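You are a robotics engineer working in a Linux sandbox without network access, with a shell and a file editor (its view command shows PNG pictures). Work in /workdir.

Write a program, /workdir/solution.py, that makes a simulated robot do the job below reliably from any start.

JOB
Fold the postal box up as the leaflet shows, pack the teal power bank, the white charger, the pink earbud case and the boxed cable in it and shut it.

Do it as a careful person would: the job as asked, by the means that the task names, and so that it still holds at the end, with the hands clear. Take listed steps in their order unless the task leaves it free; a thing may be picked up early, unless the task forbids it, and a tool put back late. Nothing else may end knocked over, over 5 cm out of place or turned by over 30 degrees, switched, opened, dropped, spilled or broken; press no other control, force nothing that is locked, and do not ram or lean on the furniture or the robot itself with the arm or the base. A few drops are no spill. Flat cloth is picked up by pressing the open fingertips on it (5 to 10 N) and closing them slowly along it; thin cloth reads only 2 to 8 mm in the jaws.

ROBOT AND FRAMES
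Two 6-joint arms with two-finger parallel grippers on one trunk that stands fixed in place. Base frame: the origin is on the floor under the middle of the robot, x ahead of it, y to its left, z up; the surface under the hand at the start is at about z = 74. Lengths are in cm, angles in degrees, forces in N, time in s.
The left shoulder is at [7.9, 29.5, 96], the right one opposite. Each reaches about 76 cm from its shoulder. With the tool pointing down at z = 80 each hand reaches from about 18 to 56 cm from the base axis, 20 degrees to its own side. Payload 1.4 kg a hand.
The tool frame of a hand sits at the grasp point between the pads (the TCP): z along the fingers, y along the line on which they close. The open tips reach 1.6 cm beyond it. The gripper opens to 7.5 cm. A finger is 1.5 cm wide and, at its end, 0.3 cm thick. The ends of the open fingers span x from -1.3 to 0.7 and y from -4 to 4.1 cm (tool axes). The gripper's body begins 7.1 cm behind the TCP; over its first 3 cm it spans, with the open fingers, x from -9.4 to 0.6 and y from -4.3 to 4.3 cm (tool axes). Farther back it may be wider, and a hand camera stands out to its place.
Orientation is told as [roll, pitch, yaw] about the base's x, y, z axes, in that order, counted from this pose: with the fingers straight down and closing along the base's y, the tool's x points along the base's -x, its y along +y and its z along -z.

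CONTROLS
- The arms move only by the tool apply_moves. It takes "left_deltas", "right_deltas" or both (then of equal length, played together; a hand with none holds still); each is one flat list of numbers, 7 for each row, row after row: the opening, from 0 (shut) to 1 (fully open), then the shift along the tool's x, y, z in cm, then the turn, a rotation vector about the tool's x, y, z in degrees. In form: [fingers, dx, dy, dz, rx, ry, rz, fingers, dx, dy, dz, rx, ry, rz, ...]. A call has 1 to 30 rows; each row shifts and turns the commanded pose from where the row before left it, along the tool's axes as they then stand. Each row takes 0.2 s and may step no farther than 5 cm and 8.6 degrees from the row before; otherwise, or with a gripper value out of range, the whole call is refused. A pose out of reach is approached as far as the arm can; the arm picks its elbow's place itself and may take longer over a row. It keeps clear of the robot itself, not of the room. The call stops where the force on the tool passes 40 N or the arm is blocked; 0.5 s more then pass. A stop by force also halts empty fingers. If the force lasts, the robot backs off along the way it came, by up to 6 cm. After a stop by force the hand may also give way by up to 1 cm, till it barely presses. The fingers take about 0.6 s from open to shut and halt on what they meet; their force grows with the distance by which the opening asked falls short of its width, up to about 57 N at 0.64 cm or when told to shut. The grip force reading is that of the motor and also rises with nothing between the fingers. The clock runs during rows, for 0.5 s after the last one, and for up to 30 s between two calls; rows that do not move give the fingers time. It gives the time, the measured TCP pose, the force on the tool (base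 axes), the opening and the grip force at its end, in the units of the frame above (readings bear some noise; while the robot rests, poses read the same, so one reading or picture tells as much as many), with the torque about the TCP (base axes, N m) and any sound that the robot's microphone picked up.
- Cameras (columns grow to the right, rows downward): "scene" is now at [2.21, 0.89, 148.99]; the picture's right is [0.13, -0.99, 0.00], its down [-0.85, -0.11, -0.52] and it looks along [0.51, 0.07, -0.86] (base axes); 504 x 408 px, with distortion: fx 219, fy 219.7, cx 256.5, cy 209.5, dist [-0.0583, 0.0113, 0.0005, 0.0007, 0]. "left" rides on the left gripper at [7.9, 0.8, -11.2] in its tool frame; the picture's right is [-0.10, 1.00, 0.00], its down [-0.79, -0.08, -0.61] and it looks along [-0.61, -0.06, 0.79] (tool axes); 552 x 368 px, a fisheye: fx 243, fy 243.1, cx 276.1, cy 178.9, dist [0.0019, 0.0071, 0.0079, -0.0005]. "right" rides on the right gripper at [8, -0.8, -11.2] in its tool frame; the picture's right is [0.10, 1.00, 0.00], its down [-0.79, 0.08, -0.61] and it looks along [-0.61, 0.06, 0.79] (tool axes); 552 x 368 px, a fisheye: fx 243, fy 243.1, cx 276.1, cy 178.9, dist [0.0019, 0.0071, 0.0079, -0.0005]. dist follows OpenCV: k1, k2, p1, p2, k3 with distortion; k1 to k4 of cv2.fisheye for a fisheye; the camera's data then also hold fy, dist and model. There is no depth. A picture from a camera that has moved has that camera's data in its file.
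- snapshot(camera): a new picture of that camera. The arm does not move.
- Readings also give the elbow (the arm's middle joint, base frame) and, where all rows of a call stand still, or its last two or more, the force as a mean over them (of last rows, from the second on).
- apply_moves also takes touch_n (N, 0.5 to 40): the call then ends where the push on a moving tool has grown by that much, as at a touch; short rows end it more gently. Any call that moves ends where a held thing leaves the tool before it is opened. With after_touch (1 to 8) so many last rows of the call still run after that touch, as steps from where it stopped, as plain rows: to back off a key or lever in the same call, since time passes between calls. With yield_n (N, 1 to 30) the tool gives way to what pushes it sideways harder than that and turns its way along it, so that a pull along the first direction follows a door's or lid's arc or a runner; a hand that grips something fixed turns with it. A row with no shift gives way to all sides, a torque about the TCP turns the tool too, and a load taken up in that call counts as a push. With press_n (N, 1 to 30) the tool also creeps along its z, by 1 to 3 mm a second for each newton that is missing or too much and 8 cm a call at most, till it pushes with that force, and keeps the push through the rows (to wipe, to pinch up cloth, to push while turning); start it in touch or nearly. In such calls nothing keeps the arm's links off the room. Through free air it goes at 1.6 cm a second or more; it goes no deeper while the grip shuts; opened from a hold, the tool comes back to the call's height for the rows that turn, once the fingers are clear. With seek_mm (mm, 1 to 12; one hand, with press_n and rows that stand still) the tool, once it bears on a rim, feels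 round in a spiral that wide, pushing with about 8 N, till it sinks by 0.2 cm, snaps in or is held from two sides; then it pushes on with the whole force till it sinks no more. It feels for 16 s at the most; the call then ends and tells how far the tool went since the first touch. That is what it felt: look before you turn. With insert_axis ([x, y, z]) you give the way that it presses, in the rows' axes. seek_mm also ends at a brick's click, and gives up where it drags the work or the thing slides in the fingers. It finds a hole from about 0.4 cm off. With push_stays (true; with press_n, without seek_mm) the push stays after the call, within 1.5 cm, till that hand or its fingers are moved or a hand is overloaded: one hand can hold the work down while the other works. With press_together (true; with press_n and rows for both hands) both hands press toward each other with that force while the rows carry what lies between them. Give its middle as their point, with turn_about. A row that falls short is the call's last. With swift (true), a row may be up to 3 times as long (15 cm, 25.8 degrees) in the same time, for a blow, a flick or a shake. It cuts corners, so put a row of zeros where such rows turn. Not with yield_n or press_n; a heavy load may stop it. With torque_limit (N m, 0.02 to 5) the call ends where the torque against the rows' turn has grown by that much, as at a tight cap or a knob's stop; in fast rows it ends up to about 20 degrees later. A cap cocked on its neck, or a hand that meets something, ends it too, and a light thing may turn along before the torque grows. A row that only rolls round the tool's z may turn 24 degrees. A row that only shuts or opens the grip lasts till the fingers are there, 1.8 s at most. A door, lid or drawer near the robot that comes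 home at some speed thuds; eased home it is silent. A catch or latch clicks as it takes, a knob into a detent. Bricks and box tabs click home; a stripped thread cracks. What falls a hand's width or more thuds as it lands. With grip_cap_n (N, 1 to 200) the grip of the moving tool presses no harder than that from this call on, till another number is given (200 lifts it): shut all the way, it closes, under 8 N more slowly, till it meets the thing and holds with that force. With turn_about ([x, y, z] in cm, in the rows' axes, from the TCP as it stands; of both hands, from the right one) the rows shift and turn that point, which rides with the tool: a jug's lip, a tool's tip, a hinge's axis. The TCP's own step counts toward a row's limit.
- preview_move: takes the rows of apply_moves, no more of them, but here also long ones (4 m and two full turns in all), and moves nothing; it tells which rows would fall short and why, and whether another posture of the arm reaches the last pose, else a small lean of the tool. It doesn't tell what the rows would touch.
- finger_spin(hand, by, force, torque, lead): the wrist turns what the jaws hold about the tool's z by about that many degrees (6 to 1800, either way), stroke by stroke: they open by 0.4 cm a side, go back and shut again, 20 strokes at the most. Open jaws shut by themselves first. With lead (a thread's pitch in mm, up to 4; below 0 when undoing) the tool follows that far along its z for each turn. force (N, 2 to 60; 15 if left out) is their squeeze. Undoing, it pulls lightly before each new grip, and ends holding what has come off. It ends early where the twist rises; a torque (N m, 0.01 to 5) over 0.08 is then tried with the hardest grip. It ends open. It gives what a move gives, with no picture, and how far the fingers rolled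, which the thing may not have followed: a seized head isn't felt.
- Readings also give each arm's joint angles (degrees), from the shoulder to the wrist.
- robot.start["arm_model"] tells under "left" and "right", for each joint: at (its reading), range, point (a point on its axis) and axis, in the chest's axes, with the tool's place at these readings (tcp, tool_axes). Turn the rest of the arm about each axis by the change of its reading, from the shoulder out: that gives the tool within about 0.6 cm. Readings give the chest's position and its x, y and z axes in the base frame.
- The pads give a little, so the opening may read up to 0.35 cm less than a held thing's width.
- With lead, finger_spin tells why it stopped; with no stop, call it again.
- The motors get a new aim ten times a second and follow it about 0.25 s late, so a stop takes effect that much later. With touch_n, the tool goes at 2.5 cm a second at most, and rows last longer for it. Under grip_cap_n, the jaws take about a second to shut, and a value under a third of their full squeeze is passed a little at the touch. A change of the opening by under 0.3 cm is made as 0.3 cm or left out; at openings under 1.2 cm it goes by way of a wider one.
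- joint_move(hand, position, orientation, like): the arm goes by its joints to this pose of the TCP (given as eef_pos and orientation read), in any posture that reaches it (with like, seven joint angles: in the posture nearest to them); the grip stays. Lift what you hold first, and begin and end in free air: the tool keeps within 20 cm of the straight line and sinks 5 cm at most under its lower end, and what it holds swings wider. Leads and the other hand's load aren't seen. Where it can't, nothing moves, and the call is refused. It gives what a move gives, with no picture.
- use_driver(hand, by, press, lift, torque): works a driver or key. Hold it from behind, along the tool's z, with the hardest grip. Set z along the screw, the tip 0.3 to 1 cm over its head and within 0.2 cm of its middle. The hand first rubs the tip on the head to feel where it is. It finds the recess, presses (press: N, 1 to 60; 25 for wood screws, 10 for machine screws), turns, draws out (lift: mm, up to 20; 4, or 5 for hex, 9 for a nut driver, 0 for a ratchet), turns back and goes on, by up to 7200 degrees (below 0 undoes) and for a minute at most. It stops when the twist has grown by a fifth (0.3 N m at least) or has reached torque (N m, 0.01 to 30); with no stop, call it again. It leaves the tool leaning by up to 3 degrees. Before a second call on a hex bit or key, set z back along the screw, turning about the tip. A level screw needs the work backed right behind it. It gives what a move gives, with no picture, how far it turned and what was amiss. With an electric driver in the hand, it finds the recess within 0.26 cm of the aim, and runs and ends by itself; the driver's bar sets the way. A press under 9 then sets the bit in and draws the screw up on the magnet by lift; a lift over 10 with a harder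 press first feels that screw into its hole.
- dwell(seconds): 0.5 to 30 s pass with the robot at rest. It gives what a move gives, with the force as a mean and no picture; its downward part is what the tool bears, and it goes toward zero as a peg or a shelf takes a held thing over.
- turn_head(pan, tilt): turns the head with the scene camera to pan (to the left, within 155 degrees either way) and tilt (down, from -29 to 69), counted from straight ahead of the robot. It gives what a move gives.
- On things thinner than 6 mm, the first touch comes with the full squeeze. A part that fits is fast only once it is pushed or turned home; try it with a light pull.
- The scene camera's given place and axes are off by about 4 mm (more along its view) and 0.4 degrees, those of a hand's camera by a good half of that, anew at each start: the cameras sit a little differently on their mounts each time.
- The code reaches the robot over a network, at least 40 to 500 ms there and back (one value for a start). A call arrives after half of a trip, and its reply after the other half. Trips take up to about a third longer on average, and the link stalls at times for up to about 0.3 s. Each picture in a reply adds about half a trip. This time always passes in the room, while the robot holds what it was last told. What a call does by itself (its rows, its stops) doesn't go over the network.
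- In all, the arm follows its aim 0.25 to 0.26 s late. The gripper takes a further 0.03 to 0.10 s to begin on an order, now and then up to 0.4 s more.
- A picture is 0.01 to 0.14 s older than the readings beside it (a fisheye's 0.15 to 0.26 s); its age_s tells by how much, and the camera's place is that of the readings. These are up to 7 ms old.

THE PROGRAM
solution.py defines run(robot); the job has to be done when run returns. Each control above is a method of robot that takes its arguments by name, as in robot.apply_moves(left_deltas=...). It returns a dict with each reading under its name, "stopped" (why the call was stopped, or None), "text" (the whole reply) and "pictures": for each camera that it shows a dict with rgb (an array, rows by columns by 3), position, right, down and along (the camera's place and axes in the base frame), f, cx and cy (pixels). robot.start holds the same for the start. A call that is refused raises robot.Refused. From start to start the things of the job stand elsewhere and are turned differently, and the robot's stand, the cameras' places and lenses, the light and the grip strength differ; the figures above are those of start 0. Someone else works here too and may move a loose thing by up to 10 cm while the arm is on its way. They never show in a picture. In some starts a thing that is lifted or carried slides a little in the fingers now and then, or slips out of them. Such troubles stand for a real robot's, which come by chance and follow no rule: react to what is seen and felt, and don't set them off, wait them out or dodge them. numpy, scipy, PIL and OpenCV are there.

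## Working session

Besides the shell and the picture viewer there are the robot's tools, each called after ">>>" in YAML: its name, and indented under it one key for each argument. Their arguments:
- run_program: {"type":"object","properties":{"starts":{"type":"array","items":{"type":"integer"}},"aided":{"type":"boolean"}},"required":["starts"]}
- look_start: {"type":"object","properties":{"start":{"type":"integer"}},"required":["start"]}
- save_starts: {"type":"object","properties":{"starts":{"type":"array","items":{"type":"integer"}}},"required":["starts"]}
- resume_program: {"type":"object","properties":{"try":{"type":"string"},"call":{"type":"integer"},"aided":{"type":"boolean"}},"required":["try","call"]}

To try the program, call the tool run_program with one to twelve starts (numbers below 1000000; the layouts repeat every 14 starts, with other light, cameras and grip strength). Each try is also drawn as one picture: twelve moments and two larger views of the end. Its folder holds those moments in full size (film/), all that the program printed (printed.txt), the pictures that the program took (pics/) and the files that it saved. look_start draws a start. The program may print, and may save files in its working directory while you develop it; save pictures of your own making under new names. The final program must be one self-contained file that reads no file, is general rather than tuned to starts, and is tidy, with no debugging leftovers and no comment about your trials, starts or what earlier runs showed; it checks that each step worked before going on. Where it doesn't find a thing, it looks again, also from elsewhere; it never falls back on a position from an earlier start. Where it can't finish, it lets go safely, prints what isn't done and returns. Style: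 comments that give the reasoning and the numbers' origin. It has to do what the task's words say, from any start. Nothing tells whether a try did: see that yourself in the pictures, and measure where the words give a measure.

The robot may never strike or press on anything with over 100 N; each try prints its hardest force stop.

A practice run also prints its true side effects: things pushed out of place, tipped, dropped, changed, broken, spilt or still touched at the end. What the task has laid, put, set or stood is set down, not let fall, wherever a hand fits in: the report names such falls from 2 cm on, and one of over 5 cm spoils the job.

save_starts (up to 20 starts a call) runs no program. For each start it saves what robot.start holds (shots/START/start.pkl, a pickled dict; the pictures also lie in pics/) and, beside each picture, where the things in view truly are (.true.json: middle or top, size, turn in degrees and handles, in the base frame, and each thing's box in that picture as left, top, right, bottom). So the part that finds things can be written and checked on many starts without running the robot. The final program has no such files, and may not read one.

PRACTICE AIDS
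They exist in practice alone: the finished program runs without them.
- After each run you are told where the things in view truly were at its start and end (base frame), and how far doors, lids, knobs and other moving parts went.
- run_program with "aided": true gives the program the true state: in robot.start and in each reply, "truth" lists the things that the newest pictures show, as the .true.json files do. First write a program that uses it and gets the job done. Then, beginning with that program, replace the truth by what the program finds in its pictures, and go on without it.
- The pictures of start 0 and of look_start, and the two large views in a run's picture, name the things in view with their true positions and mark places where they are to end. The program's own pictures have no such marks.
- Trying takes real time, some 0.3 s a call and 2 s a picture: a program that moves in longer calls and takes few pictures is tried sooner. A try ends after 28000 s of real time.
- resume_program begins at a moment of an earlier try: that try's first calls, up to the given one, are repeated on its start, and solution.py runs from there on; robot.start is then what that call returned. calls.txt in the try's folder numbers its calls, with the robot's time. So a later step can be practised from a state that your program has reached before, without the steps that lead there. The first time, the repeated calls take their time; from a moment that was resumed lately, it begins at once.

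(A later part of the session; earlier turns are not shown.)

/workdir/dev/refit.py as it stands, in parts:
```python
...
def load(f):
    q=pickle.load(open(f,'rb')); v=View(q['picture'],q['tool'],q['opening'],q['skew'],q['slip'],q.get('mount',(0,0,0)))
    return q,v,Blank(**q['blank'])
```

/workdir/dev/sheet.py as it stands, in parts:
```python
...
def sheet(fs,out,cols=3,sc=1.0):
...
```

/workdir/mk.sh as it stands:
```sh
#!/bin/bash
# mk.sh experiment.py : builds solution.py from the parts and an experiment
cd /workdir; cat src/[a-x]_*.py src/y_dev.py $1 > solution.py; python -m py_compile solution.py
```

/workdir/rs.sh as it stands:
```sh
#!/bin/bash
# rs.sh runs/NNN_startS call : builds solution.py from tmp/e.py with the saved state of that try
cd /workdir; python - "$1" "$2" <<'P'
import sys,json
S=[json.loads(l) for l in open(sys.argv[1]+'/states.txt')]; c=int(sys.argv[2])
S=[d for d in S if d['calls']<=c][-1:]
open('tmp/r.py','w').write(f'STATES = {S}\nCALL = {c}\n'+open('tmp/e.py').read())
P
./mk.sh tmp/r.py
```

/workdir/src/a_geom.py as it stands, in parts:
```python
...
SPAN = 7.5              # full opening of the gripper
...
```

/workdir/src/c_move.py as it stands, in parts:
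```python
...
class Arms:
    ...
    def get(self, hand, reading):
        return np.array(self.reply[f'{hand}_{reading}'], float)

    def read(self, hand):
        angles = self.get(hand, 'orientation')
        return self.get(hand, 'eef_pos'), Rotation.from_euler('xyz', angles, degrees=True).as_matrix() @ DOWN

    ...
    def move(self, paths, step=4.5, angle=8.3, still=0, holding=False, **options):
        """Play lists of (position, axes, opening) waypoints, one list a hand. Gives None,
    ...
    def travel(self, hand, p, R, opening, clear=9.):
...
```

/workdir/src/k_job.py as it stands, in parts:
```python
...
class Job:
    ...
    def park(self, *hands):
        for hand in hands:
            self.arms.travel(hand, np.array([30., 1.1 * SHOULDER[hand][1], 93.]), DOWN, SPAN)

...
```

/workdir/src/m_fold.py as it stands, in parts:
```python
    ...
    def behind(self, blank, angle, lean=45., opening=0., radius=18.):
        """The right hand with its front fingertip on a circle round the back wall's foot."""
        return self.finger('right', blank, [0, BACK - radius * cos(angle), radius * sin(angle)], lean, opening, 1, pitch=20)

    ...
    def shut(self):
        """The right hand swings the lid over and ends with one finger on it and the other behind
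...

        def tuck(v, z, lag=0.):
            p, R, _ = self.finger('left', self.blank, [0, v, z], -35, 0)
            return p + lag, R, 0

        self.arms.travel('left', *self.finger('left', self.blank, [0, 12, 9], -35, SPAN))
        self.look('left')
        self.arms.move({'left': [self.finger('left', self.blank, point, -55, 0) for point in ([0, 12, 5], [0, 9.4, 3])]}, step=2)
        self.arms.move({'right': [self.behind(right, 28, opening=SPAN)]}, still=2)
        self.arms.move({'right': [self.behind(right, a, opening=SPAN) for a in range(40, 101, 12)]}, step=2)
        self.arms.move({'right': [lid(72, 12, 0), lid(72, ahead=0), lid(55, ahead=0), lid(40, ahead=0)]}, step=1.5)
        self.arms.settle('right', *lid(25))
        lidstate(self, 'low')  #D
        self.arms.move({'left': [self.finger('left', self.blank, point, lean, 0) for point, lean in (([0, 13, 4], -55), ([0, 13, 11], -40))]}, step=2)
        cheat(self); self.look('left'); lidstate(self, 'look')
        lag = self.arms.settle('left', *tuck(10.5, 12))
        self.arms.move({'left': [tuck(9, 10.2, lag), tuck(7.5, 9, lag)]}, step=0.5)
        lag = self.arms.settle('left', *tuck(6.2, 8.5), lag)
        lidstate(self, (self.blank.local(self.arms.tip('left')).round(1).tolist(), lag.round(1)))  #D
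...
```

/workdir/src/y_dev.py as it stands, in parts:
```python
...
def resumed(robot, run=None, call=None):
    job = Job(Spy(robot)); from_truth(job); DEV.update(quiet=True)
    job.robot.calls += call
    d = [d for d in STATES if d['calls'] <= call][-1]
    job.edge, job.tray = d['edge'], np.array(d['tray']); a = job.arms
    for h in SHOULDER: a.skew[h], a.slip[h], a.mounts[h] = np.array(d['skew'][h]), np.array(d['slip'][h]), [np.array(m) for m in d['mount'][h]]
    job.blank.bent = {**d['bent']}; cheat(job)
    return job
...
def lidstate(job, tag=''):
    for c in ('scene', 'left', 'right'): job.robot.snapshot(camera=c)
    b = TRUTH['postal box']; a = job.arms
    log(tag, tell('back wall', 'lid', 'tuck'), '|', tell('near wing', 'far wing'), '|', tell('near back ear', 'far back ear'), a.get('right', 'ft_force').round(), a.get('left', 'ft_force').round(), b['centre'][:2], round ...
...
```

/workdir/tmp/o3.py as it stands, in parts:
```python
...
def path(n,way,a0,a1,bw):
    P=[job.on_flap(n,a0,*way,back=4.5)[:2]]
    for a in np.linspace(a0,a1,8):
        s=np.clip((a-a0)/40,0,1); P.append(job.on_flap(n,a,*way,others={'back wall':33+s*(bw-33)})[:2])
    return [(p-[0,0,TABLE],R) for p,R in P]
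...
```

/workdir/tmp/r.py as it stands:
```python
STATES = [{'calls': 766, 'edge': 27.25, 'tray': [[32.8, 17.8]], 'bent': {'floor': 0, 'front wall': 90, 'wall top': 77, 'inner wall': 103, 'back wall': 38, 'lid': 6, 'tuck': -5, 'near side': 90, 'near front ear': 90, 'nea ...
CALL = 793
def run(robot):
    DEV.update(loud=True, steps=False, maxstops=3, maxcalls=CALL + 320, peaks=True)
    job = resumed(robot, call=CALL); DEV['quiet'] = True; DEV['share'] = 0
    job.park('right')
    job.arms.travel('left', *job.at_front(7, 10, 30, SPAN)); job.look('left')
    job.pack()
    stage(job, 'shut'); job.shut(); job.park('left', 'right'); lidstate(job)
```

>>> resume_program:
  try: "095_start9"
  call: 793
  aided: true

```text
start 9: the program ran to its end; ended at 1017 s after 191 calls; force stops 2, the hardest at 53 N; side effects: return kit was pushed out of place; picture: runs/096_start9/film.png
truly, at the start (base frame, cm): postal box middle [44.7, -12.9, 74.1], turned 174.0 degrees; teal power bank middle [60.9, 16.0, 75.7], turned 163.0 degrees; postal box inside top [44.7, -13.1, 74.3], turned 174.0 degrees; white charger middle [53.3, 18.3, 75.7], turned 163.0 degrees; pink earbud case middle [46.2, 20.6, 75.7], turned 163.0 degrees; boxed cable middle [38.6, 23.0, 75.6], turned 163.0 degrees; postal box right side middle [33.2, -11.7, 74.1], turned to 0.0 degrees (shut 90.0, open 0.0); postal box right front ear middle [34.4, -0.5, 74.1], turned to -0.0 degrees (shut 90.0, open 0.0); work tray middle [49.8, 19.9, 74.3], turned 163.0 degrees; postal box right back ear middle [32.1, -22.7, 74.1], turned to 0.0 degrees (shut 90.0, open 0.0); postal box front wall middle [45.9, -1.9, 74.1], turned to -0.0 degrees (shut 90.0, open 0.0); postal box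 wall top middle [46.2, 0.8, 74.1], turned to -0.0 degrees (shut 90.0, open 0.0); postal box inner wall middle [46.5, 3.5, 74.1], turned to 0.0 degrees (shut 90.0, open 0.0); postal box back wall middle [43.6, -23.9, 74.1], turned to -0.0 degrees (shut 90.0, open 0.0); postal box right lid wing middle [31.9, -33.6, 74.1], turned to 0.0 degrees (shut 90.0, open 0.0); postal box left side middle [56.2, -14.1, 74.1], turned to 0.0 degrees (shut 90.0, open 0.0)
truly, at the end (base frame, cm): postal box middle [38.3, 7.4, 74.1], turned 176.0 degrees; teal power bank middle [43.7, 18.7, 75.0], turned 86.0 degrees; postal box inside top [38.3, 7.2, 74.3], turned 176.0 degrees; white charger middle [33.6, 5.2, 75.3], turned 179.0 degrees; pink earbud case middle [42.6, 30.4, 75.7], turned 161.0 degrees; boxed cable middle [41.0, 12.5, 75.2], turned -93.0 degrees; postal box lid flap middle [36.4, -20.7, 84.4], turned to 65.0 degrees (shut 90.0, open 0.0); postal box wall top middle [38.9, 15.7, 79.0], turned to 85.4 degrees (shut 90.0, open 0.0); postal box right lid wing middle [28.2, -12.0, 81.3], turned to 89.3 degrees (shut 90.0, open 0.0); postal box front wall middle [38.9, 16.0, 76.6], turned to 89.4 degrees (shut 90.0, open 0.0); postal box lid middle [36.9, -13.0, 79.5], turned to -9.8 degrees (shut 90.0, open 0.0); postal box inner wall middle [38.8, 15.3, 76.6], turned to 93.7 degrees (shut 90.0, open 0.0); postal box left lid wing middle [45.7, -13.2, 81.3], turned to 88.6 degrees (shut 90.0, open 0.0); postal box right side middle [29.1, 8.0, 76.6], turned to 89.0 degrees (shut 90.0, open 0.0); work tray middle [51.3, 27.3, 74.3], turned 158.0 degrees; postal box left side middle [47.4, 6.8, 76.6], turned to 89.8 degrees (shut 90.0, open 0.0)
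truly, parts that move: postal box right side turns from 90 (shut) to 0 (open) degrees: 0 at the start, 0 to 90.6 on the way, 89 at the end; postal box right front ear turns from 90 (shut) to 0 (open) degrees: -0 at the start, -0 to 89.9 on the way, 89.6 at the end; postal box right back ear turns from 90 (shut) to 0 (open) degrees: 0 at the start, 0 to 90.7 on the way, 90.5 at the end; postal box front wall turns from 90 (shut) to 0 (open) degrees: -0 at the start, -0 to 90.5 on the way, 89.4 at the end; postal box wall top turns from 90 (shut) to 0 (open) degrees: -0 at the start, -0 to 86.9 on the way, 85.4 at the end; postal box inner wall turns from 90 (shut) to 0 (open) degrees: 0 at the start, 0 to 103.3 on the way, 93.7 at the end; postal box back wall turns from 90 (shut) to 0 (open) degrees: -0 at the start, -0 to 90.6 on the way, 30.6 at the end; postal box right lid wing turns from 90 (shut) to 0 (open) degrees: 0 at the start, 0 to 155.3 on the way, 89.3 at the end
== pack call 802
boxed cable [2.7 3.4 1.2]
   STOP settle<pack_one<pack left hand OOR: row 3 (row 3: the arm would meet the robot's body; short by 1.2 cm and 0.0 degrees)
pink earbud case [ 5.9 31.8  1.7]
white charger [-4.1 -2.6  1.3]
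teal power bank [10.4 17.7  1. ]
== shut call 919
   STOP shut<run<<module> stopped in row 4 (right hand): force 46 N 
   STOP settle<shut<run stopped in row 3 (right hand): force 53 N 
low 89,-24,82 | 89,89 | 90?,91? [ 0. -4.  8.] [1. 5. 1.] [35.9, -7.3] 2
look 70,-5,72 | 89,89 | 91,91? [-1. -1.  3.] [ 1.  0. -1.] [35.7, -5.5] 1
([0.1, 6.3, 8.4], array([-0.1, -0.8,  0.9])) 70,-5,72 | 89,89 | 91?,91? [-0. -0.  1.] [-2.  0.  1.] [35.7, -5.5] 1
(20, [0.0, 6.4, 7.8]) 37,-11,105 | 89,89 | 90,91 [-1. -4.  2.] [-0.  0.  0.] [38.4, 6.6] -4
(15, [0.0, 6.7, 6.7]) 36,-11,107 | 89,89 | 90,91 [ 0. -5.  4.] [ 0. -0.  1.] [38.4, 6.9] -4
(10, [0.1, 6.9, 5.9]) 35,-12,108 | 89,89 | 90,91? [-0. -4.  3.] [-0. -1.  1.] [38.4, 7.3] -4
7 34,-12,109 | 89,89 | 90,91? [-1. -4.  3.] [-0.  1.  1.] [38.3, 7.3] -4
left off 34,-12,109 | 89,89 | 90,91? [-0. -3.  3.] [ 1. -1. -0.] [38.3, 7.3] -4
pressed 25,-10,107 | 89,89 | 90,91? [-1. -2. -0.] [ 1. -1. -1.] [38.3, 7.4] -4
off 31,-10,65 | 89,89? | 90,91? [ 1. -1.  0.] [ 0. -0.  0.] [38.3, 7.4] -4
31,-10,65 | 89,89 | 90?,91? [-1.  0. -1.] [ 0.  1. -1.] [38.3, 7.4] -4
```

```bash
cd /workdir && cat > dev/showi.py <<'P'
import sys,pickle,glob,cv2,numpy as np
sys.path.insert(0,'/workdir/dev'); from sheet import sheet
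ims=[]
for f in sys.argv[3:]:
    d=pickle.load(open(f,'rb')); im=cv2.imdecode(d['picture']['rgb'],1)[:,:,::-1].copy(); cv2.putText(im,f[-8:-4]+' '+str(d.get('tag',d.get('who',''))),(4,14),0,0.55,(0,255,255),1); ims.append(im)
sheet(ims,'/workdir/tmp/o.png',int(sys.argv[1]),float(sys.argv[2]))
P
python dev/showi.py 4 0.62 runs/096_start9/i*.pkl
```

```text
(no output)
```

View /workdir/tmp/o.png

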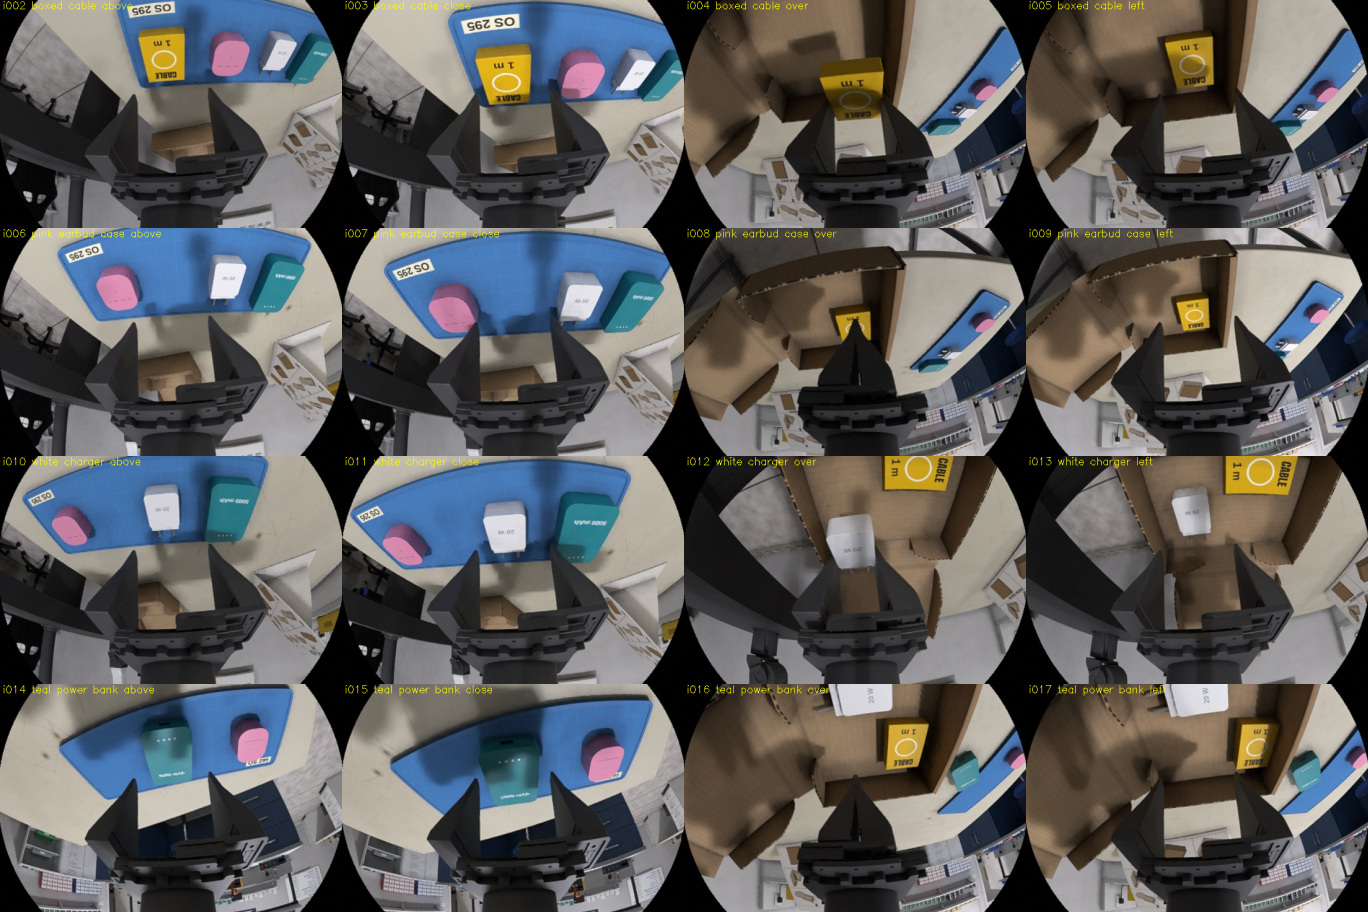

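```bash
cd /workdir && python - <<'P'
s=open('src/m_fold.py').read()
s=s.replace("""        self.arms.move({'right': [self.behind(right, 28, opening=SPAN)]}, still=2)
        self.arms.move({'right': [self.behind(right, a, opening=SPAN) for a in range(40, 101, 12)]}, step=2)
""","""        self.arms.travel('right', *self.behind(right, 16, 55, radius=27), clear=22)
        self.arms.move({'right': [self.behind(right, a, np.interp(a, [30, 60], [55, 45]), SPAN * (a > 50)) for a in range(16, 101, 12)]}, step=2)
        lidstate(self, 'over')  #D
""")
open('src/m_fold.py','w').write(s)
P
cat > tmp/e.py <<'P'
def run(robot):
    DEV.update(loud=True, steps=False, maxstops=3, maxcalls=CALL + 320, peaks=True)
    job = resumed(robot, call=CALL); DEV['quiet'] = False; DEV['share'] = 0
    job.shut(); job.park('left', 'right'); lidstate(job)
P
./rs.sh runs/096_start9 919; grep -A14 "^low" runs/077_start0/printed.txt
```

```text
low 91,63,41 | 97,95 | 93,90 [-1. -3.  2.] [-0.  0.  0.] [36.1, -5.9] 0
  v2 l 0.88 at 35.8,-6.3,-1 err[-0.3 -0.4 -0.8] [ 0.1 -1.2 -1.4] [ 0.  0. -0.]
look 91,63,41 | 97,95 | 93,90 [-1. -2.  2.] [ 0. -0. -1.] [36.1, -5.9] 0
([-0.1, 6.3, 8.4], array([ 0.2, -0.6,  0.1])) 85,72,102 | 97,95 | 89,90 [ 0. -2.  2.] [-2.  4. -0.] [36.1, -6.3] 0
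(20, [-0.1, 6.4, 7.8]) 85,74,103 | 97,95 | 89,90 [ 1. -4.  4.] [-2.  2.  0.] [36.1, -6.3] 0
(15, [-0.1, 6.7, 6.7]) 86,77,102 | 97,95 | 89,90 [ 1. -4.  4.] [-1.  2.  1.] [36.1, -6.2] 0
(10, [-0.1, 7.0, 5.8]) 86,80,98 | 97,95 | 89,90 [-1. -5.  8.] [ 0.  3. -0.] [36.1, -6.2] 0
7 86,81,98 | 97,95 | 89,90 [-1. -6. 12.] [-0.  2. -1.] [36.1, -6.2] 0
left off 86,81,91 | 96,95 | 89,90 [-0. -4.  6.] [ 2.  0. -0.] [36.1, -6.1] 0
pressed 88,94,85 | 96,95 | 90,90 [ 2. -2. 10.] [ 0.  0. -0.] [36.1, -6.1] 0
off 88,95,85 | 96,95 | 90,90 [ 2. -0. -0.] [ 1. -0. -1.] [36.1, -6.1] 0
later 88,95,85 | 96,95 | 90,90 [ 2. -0. -0.] [ 1. -0. -1.] [36.1, -6.1] 0
```

>>> resume_program:
  try: "096_start9"
  call: 919
  aided: true

```text
start 9: the program ran to its end; ended at 1012 s after 68 calls; force stops 1, the hardest at 40 N; side effects: none; picture: runs/097_start9/film.png
truly, at the start (base frame, cm): postal box middle [44.7, -12.9, 74.1], turned 174.0 degrees; teal power bank middle [60.9, 16.0, 75.7], turned 163.0 degrees; postal box inside top [44.7, -13.1, 74.3], turned 174.0 degrees; white charger middle [53.3, 18.3, 75.7], turned 163.0 degrees; pink earbud case middle [46.2, 20.6, 75.7], turned 163.0 degrees; boxed cable middle [38.6, 23.0, 75.6], turned 163.0 degrees; postal box right side middle [33.2, -11.7, 74.1], turned to 0.0 degrees (shut 90.0, open 0.0); postal box right front ear middle [34.4, -0.5, 74.1], turned to -0.0 degrees (shut 90.0, open 0.0); work tray middle [49.8, 19.9, 74.3], turned 163.0 degrees; postal box right back ear middle [32.1, -22.7, 74.1], turned to 0.0 degrees (shut 90.0, open 0.0); postal box front wall middle [45.9, -1.9, 74.1], turned to -0.0 degrees (shut 90.0, open 0.0); postal box wall top middle [46.2, 0.8, 74.1], turned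 to -0.0 degrees (shut 90.0, open 0.0); postal box inner wall middle [46.5, 3.5, 74.1], turned to 0.0 degrees (shut 90.0, open 0.0); postal box back wall middle [43.6, -23.9, 74.1], turned to -0.0 degrees (shut 90.0, open 0.0); postal box right lid wing middle [31.9, -33.6, 74.1], turned to 0.0 degrees (shut 90.0, open 0.0); postal box left side middle [56.2, -14.1, 74.1], turned to 0.0 degrees (shut 90.0, open 0.0)
truly, at the end (base frame, cm): postal box middle [34.6, -9.1, 74.1], turned 178.0 degrees; teal power bank middle [34.8, -16.5, 75.3], turned 81.0 degrees; postal box inside top [34.5, -9.3, 74.3], turned 178.0 degrees; white charger middle [28.5, -13.7, 75.3], turned 167.0 degrees; pink earbud case middle [40.9, 22.7, 75.7], turned 164.0 degrees; boxed cable middle [37.1, -7.7, 75.2], turned -90.0 degrees; postal box right lid wing middle [25.1, -30.6, 76.6], turned to 89.4 degrees (shut 90.0, open 0.0); postal box lid flap middle [33.5, -40.0, 76.9], turned to 48.5 degrees (shut 90.0, open 0.0); postal box lid middle [33.8, -30.7, 74.7], turned to 4.1 degrees (shut 90.0, open 0.0); postal box left lid wing middle [42.6, -31.2, 76.6], turned to 88.6 degrees (shut 90.0, open 0.0); postal box right back ear middle [27.7, -17.9, 76.6], turned to 74.3 degrees (shut 90.0, open 0.0); postal box back wall middle [34.2, -20.2, 74.1], turned to 0.0 degrees (shut 90.0, open 0.0); postal box left back ear middle [41.0, -18.8, 76.5], turned to 64.0 degrees (shut 90.0, open 0.0); work tray middle [49.8, 19.9, 74.3], turned 163.0 degrees; postal box right side middle [25.4, -8.8, 76.6], turned to 89.8 degrees (shut 90.0, open 0.0); postal box left side middle [43.7, -9.4, 76.6], turned to 90.0 degrees (shut 90.0, open 0.0)
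truly, parts that move: postal box right side turns from 90 (shut) to 0 (open) degrees: 0 at the start, 0 to 90 on the way, 89.8 at the end; postal box right front ear turns from 90 (shut) to 0 (open) degrees: -0 at the start, -0 to 89.6 on the way, 89.6 at the end; postal box right back ear turns from 90 (shut) to 0 (open) degrees: 0 at the start, 0 to 90.1 on the way, 74.3 at the end; postal box front wall turns from 90 (shut) to 0 (open) degrees: -0 at the start, -0 to 89.4 on the way, 89.4 at the end; postal box wall top turns from 90 (shut) to 0 (open) degrees: -0 at the start, -0 to 85.7 on the way, 85.6 at the end; postal box inner wall turns from 90 (shut) to 0 (open) degrees: 0 at the start, 0 to 93.5 on the way, 93.5 at the end; postal box back wall turns from 90 (shut) to 0 (open) degrees: -0 at the start, -0 to 31.2 on the way, 0 at the end; postal box right lid wing turns from 90 (shut) to 0 (open) degrees: 0 at the start, 0 to 89.4 on the way, 89.4 at the end
  v1 l 0.82 at 34.5,-9.2,-2 err[-0.1 -0.1 -0.4] [ 0.1  0.3 -4.4] [-0.2  1.2  0.1]
over 4,4,48? | 89,89? | 74,70 [ 1.  0. -1.] [-1. -1.  1.] [34.6, -9.1] -2
low 3,4,48? | 89?,89 | 74,72 [-1.  1.  1.] [ 0. -0.  1.] [34.6, -9.1] -2
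  v2 l 0.71 at 34.4,-9.2,-3 err[-0.2 -0.1 -0.6] [-0.4 -0.4 -4.3] [-0.2  1.2  0.1]
look 3,4,48? | 89?,89? | 74,72 [-0.  1. -0.] [ 1. -1. -0.] [34.6, -9.1] -2
([-0.0, 6.2, 8.4], array([ 0.3, -0.4,  0. ])) 3,4,48? | 89?,89? | 74,72 [-0.  0.  0.] [-1.  0.  0.] [34.6, -9.1] -2
(20, [0.1, 6.4, 7.7]) 3,4,48? | 89?,89? | 74,72 [0. 0. 1.] [ 0. -1.  0.] [34.6, -9.1] -2
(15, [0.1, 6.7, 6.5]) 2,4,48? | 89?,89? | 74,72 [-0. -1.  4.] [-0.  0. -1.] [34.6, -9.1] -2
(10, [0.1, 6.9, 5.8]) 0,4,48? | 89?,89? | 74,72 [ 0. -1.  5.] [0. 1. 1.] [34.6, -9.1] -2
7 0,4,48? | 89?,89? | 74,72 [ 0. -0.  8.] [ 0. -1.  1.] [34.6, -9.1] -2
left off 0,4,48? | 89?,89? | 74,72 [ 0. -2.  8.] [ 2. -0. -0.] [34.6, -9.1] -2
pressed 0,4,48? | 89?,89? | 74,66 [-1.  2. 10.] [ 0.  0. -0.] [34.6, -9.1] -2
off 0,4,48? | 89,89 | 74,64 [ 1. -0. -0.] [ 1. -0. -0.] [34.6, -9.1] -2
0,4,48 | 89,89 | 74,64 [ 0. -0. -1.] [ 0. -0.  0.] [34.6, -9.1] -2
```

```bash
cd /workdir; ls; wc -l src/*.py; cat mk.sh rs.sh; cat tmp/e.py; cat tmp/full.py; nproc; free -g
```

```text
__pycache__
dev
mk.sh
pics
rs.sh
runs
shots
solution.py
src
src_078
start0
tmp
  104 src/a_geom.py
  319 src/b_see.py
  169 src/c_move.py
  205 src/d_crease.py
  239 src/k_job.py
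  229 src/m_fold.py
   61 src/p_pack.py
   28 src/t_run.py
  143 src/y_dev.py
 1497 total
#!/bin/bash
# mk.sh experiment.py : builds solution.py from the parts and an experiment
cd /workdir; cat src/[a-x]_*.py src/y_dev.py $1 > solution.py; python -m py_compile solution.py
#!/bin/bash
# rs.sh runs/NNN_startS call : builds solution.py from tmp/e.py with the saved state of that try
cd /workdir; python - "$1" "$2" <<'P'
import sys,json
S=[json.loads(l) for l in open(sys.argv[1]+'/states.txt')]; c=int(sys.argv[2])
S=[d for d in S if d['calls']<=c][-1:]
open('tmp/r.py','w').write(f'STATES = {S}\nCALL = {c}\n'+open('tmp/e.py').read())
P
./mk.sh tmp/r.py
def run(robot):
    DEV.update(loud=True, steps=False, maxstops=3, maxcalls=CALL + 320, peaks=True)
    job = resumed(robot, call=CALL); DEV['quiet'] = False; DEV['share'] = 0
    job.shut(); job.park('left', 'right'); lidstate(job)
def run(robot):
    DEV.update(loud=False, steps=False, quiet=False, maxstops=6)
    job = Job(Spy(robot))
    try:
        job.survey(); brief(f'edge {job.edge}')
        job.fold_sides(); job.fold_front(); job.fold_lid(); job.fold_back(); job.pack()
        stage(job, 'shut'); job.shut(); job.park('left', 'right'); lidstate(job); brief(tell('back wall', 'lid', 'tuck'))
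    except Trouble as e:
        brief('TROUBLE', e)
2
               total        used        free      shared  buff/cache   available
Mem:               3           0           3           0           0           3
Swap:              0           0           0
```

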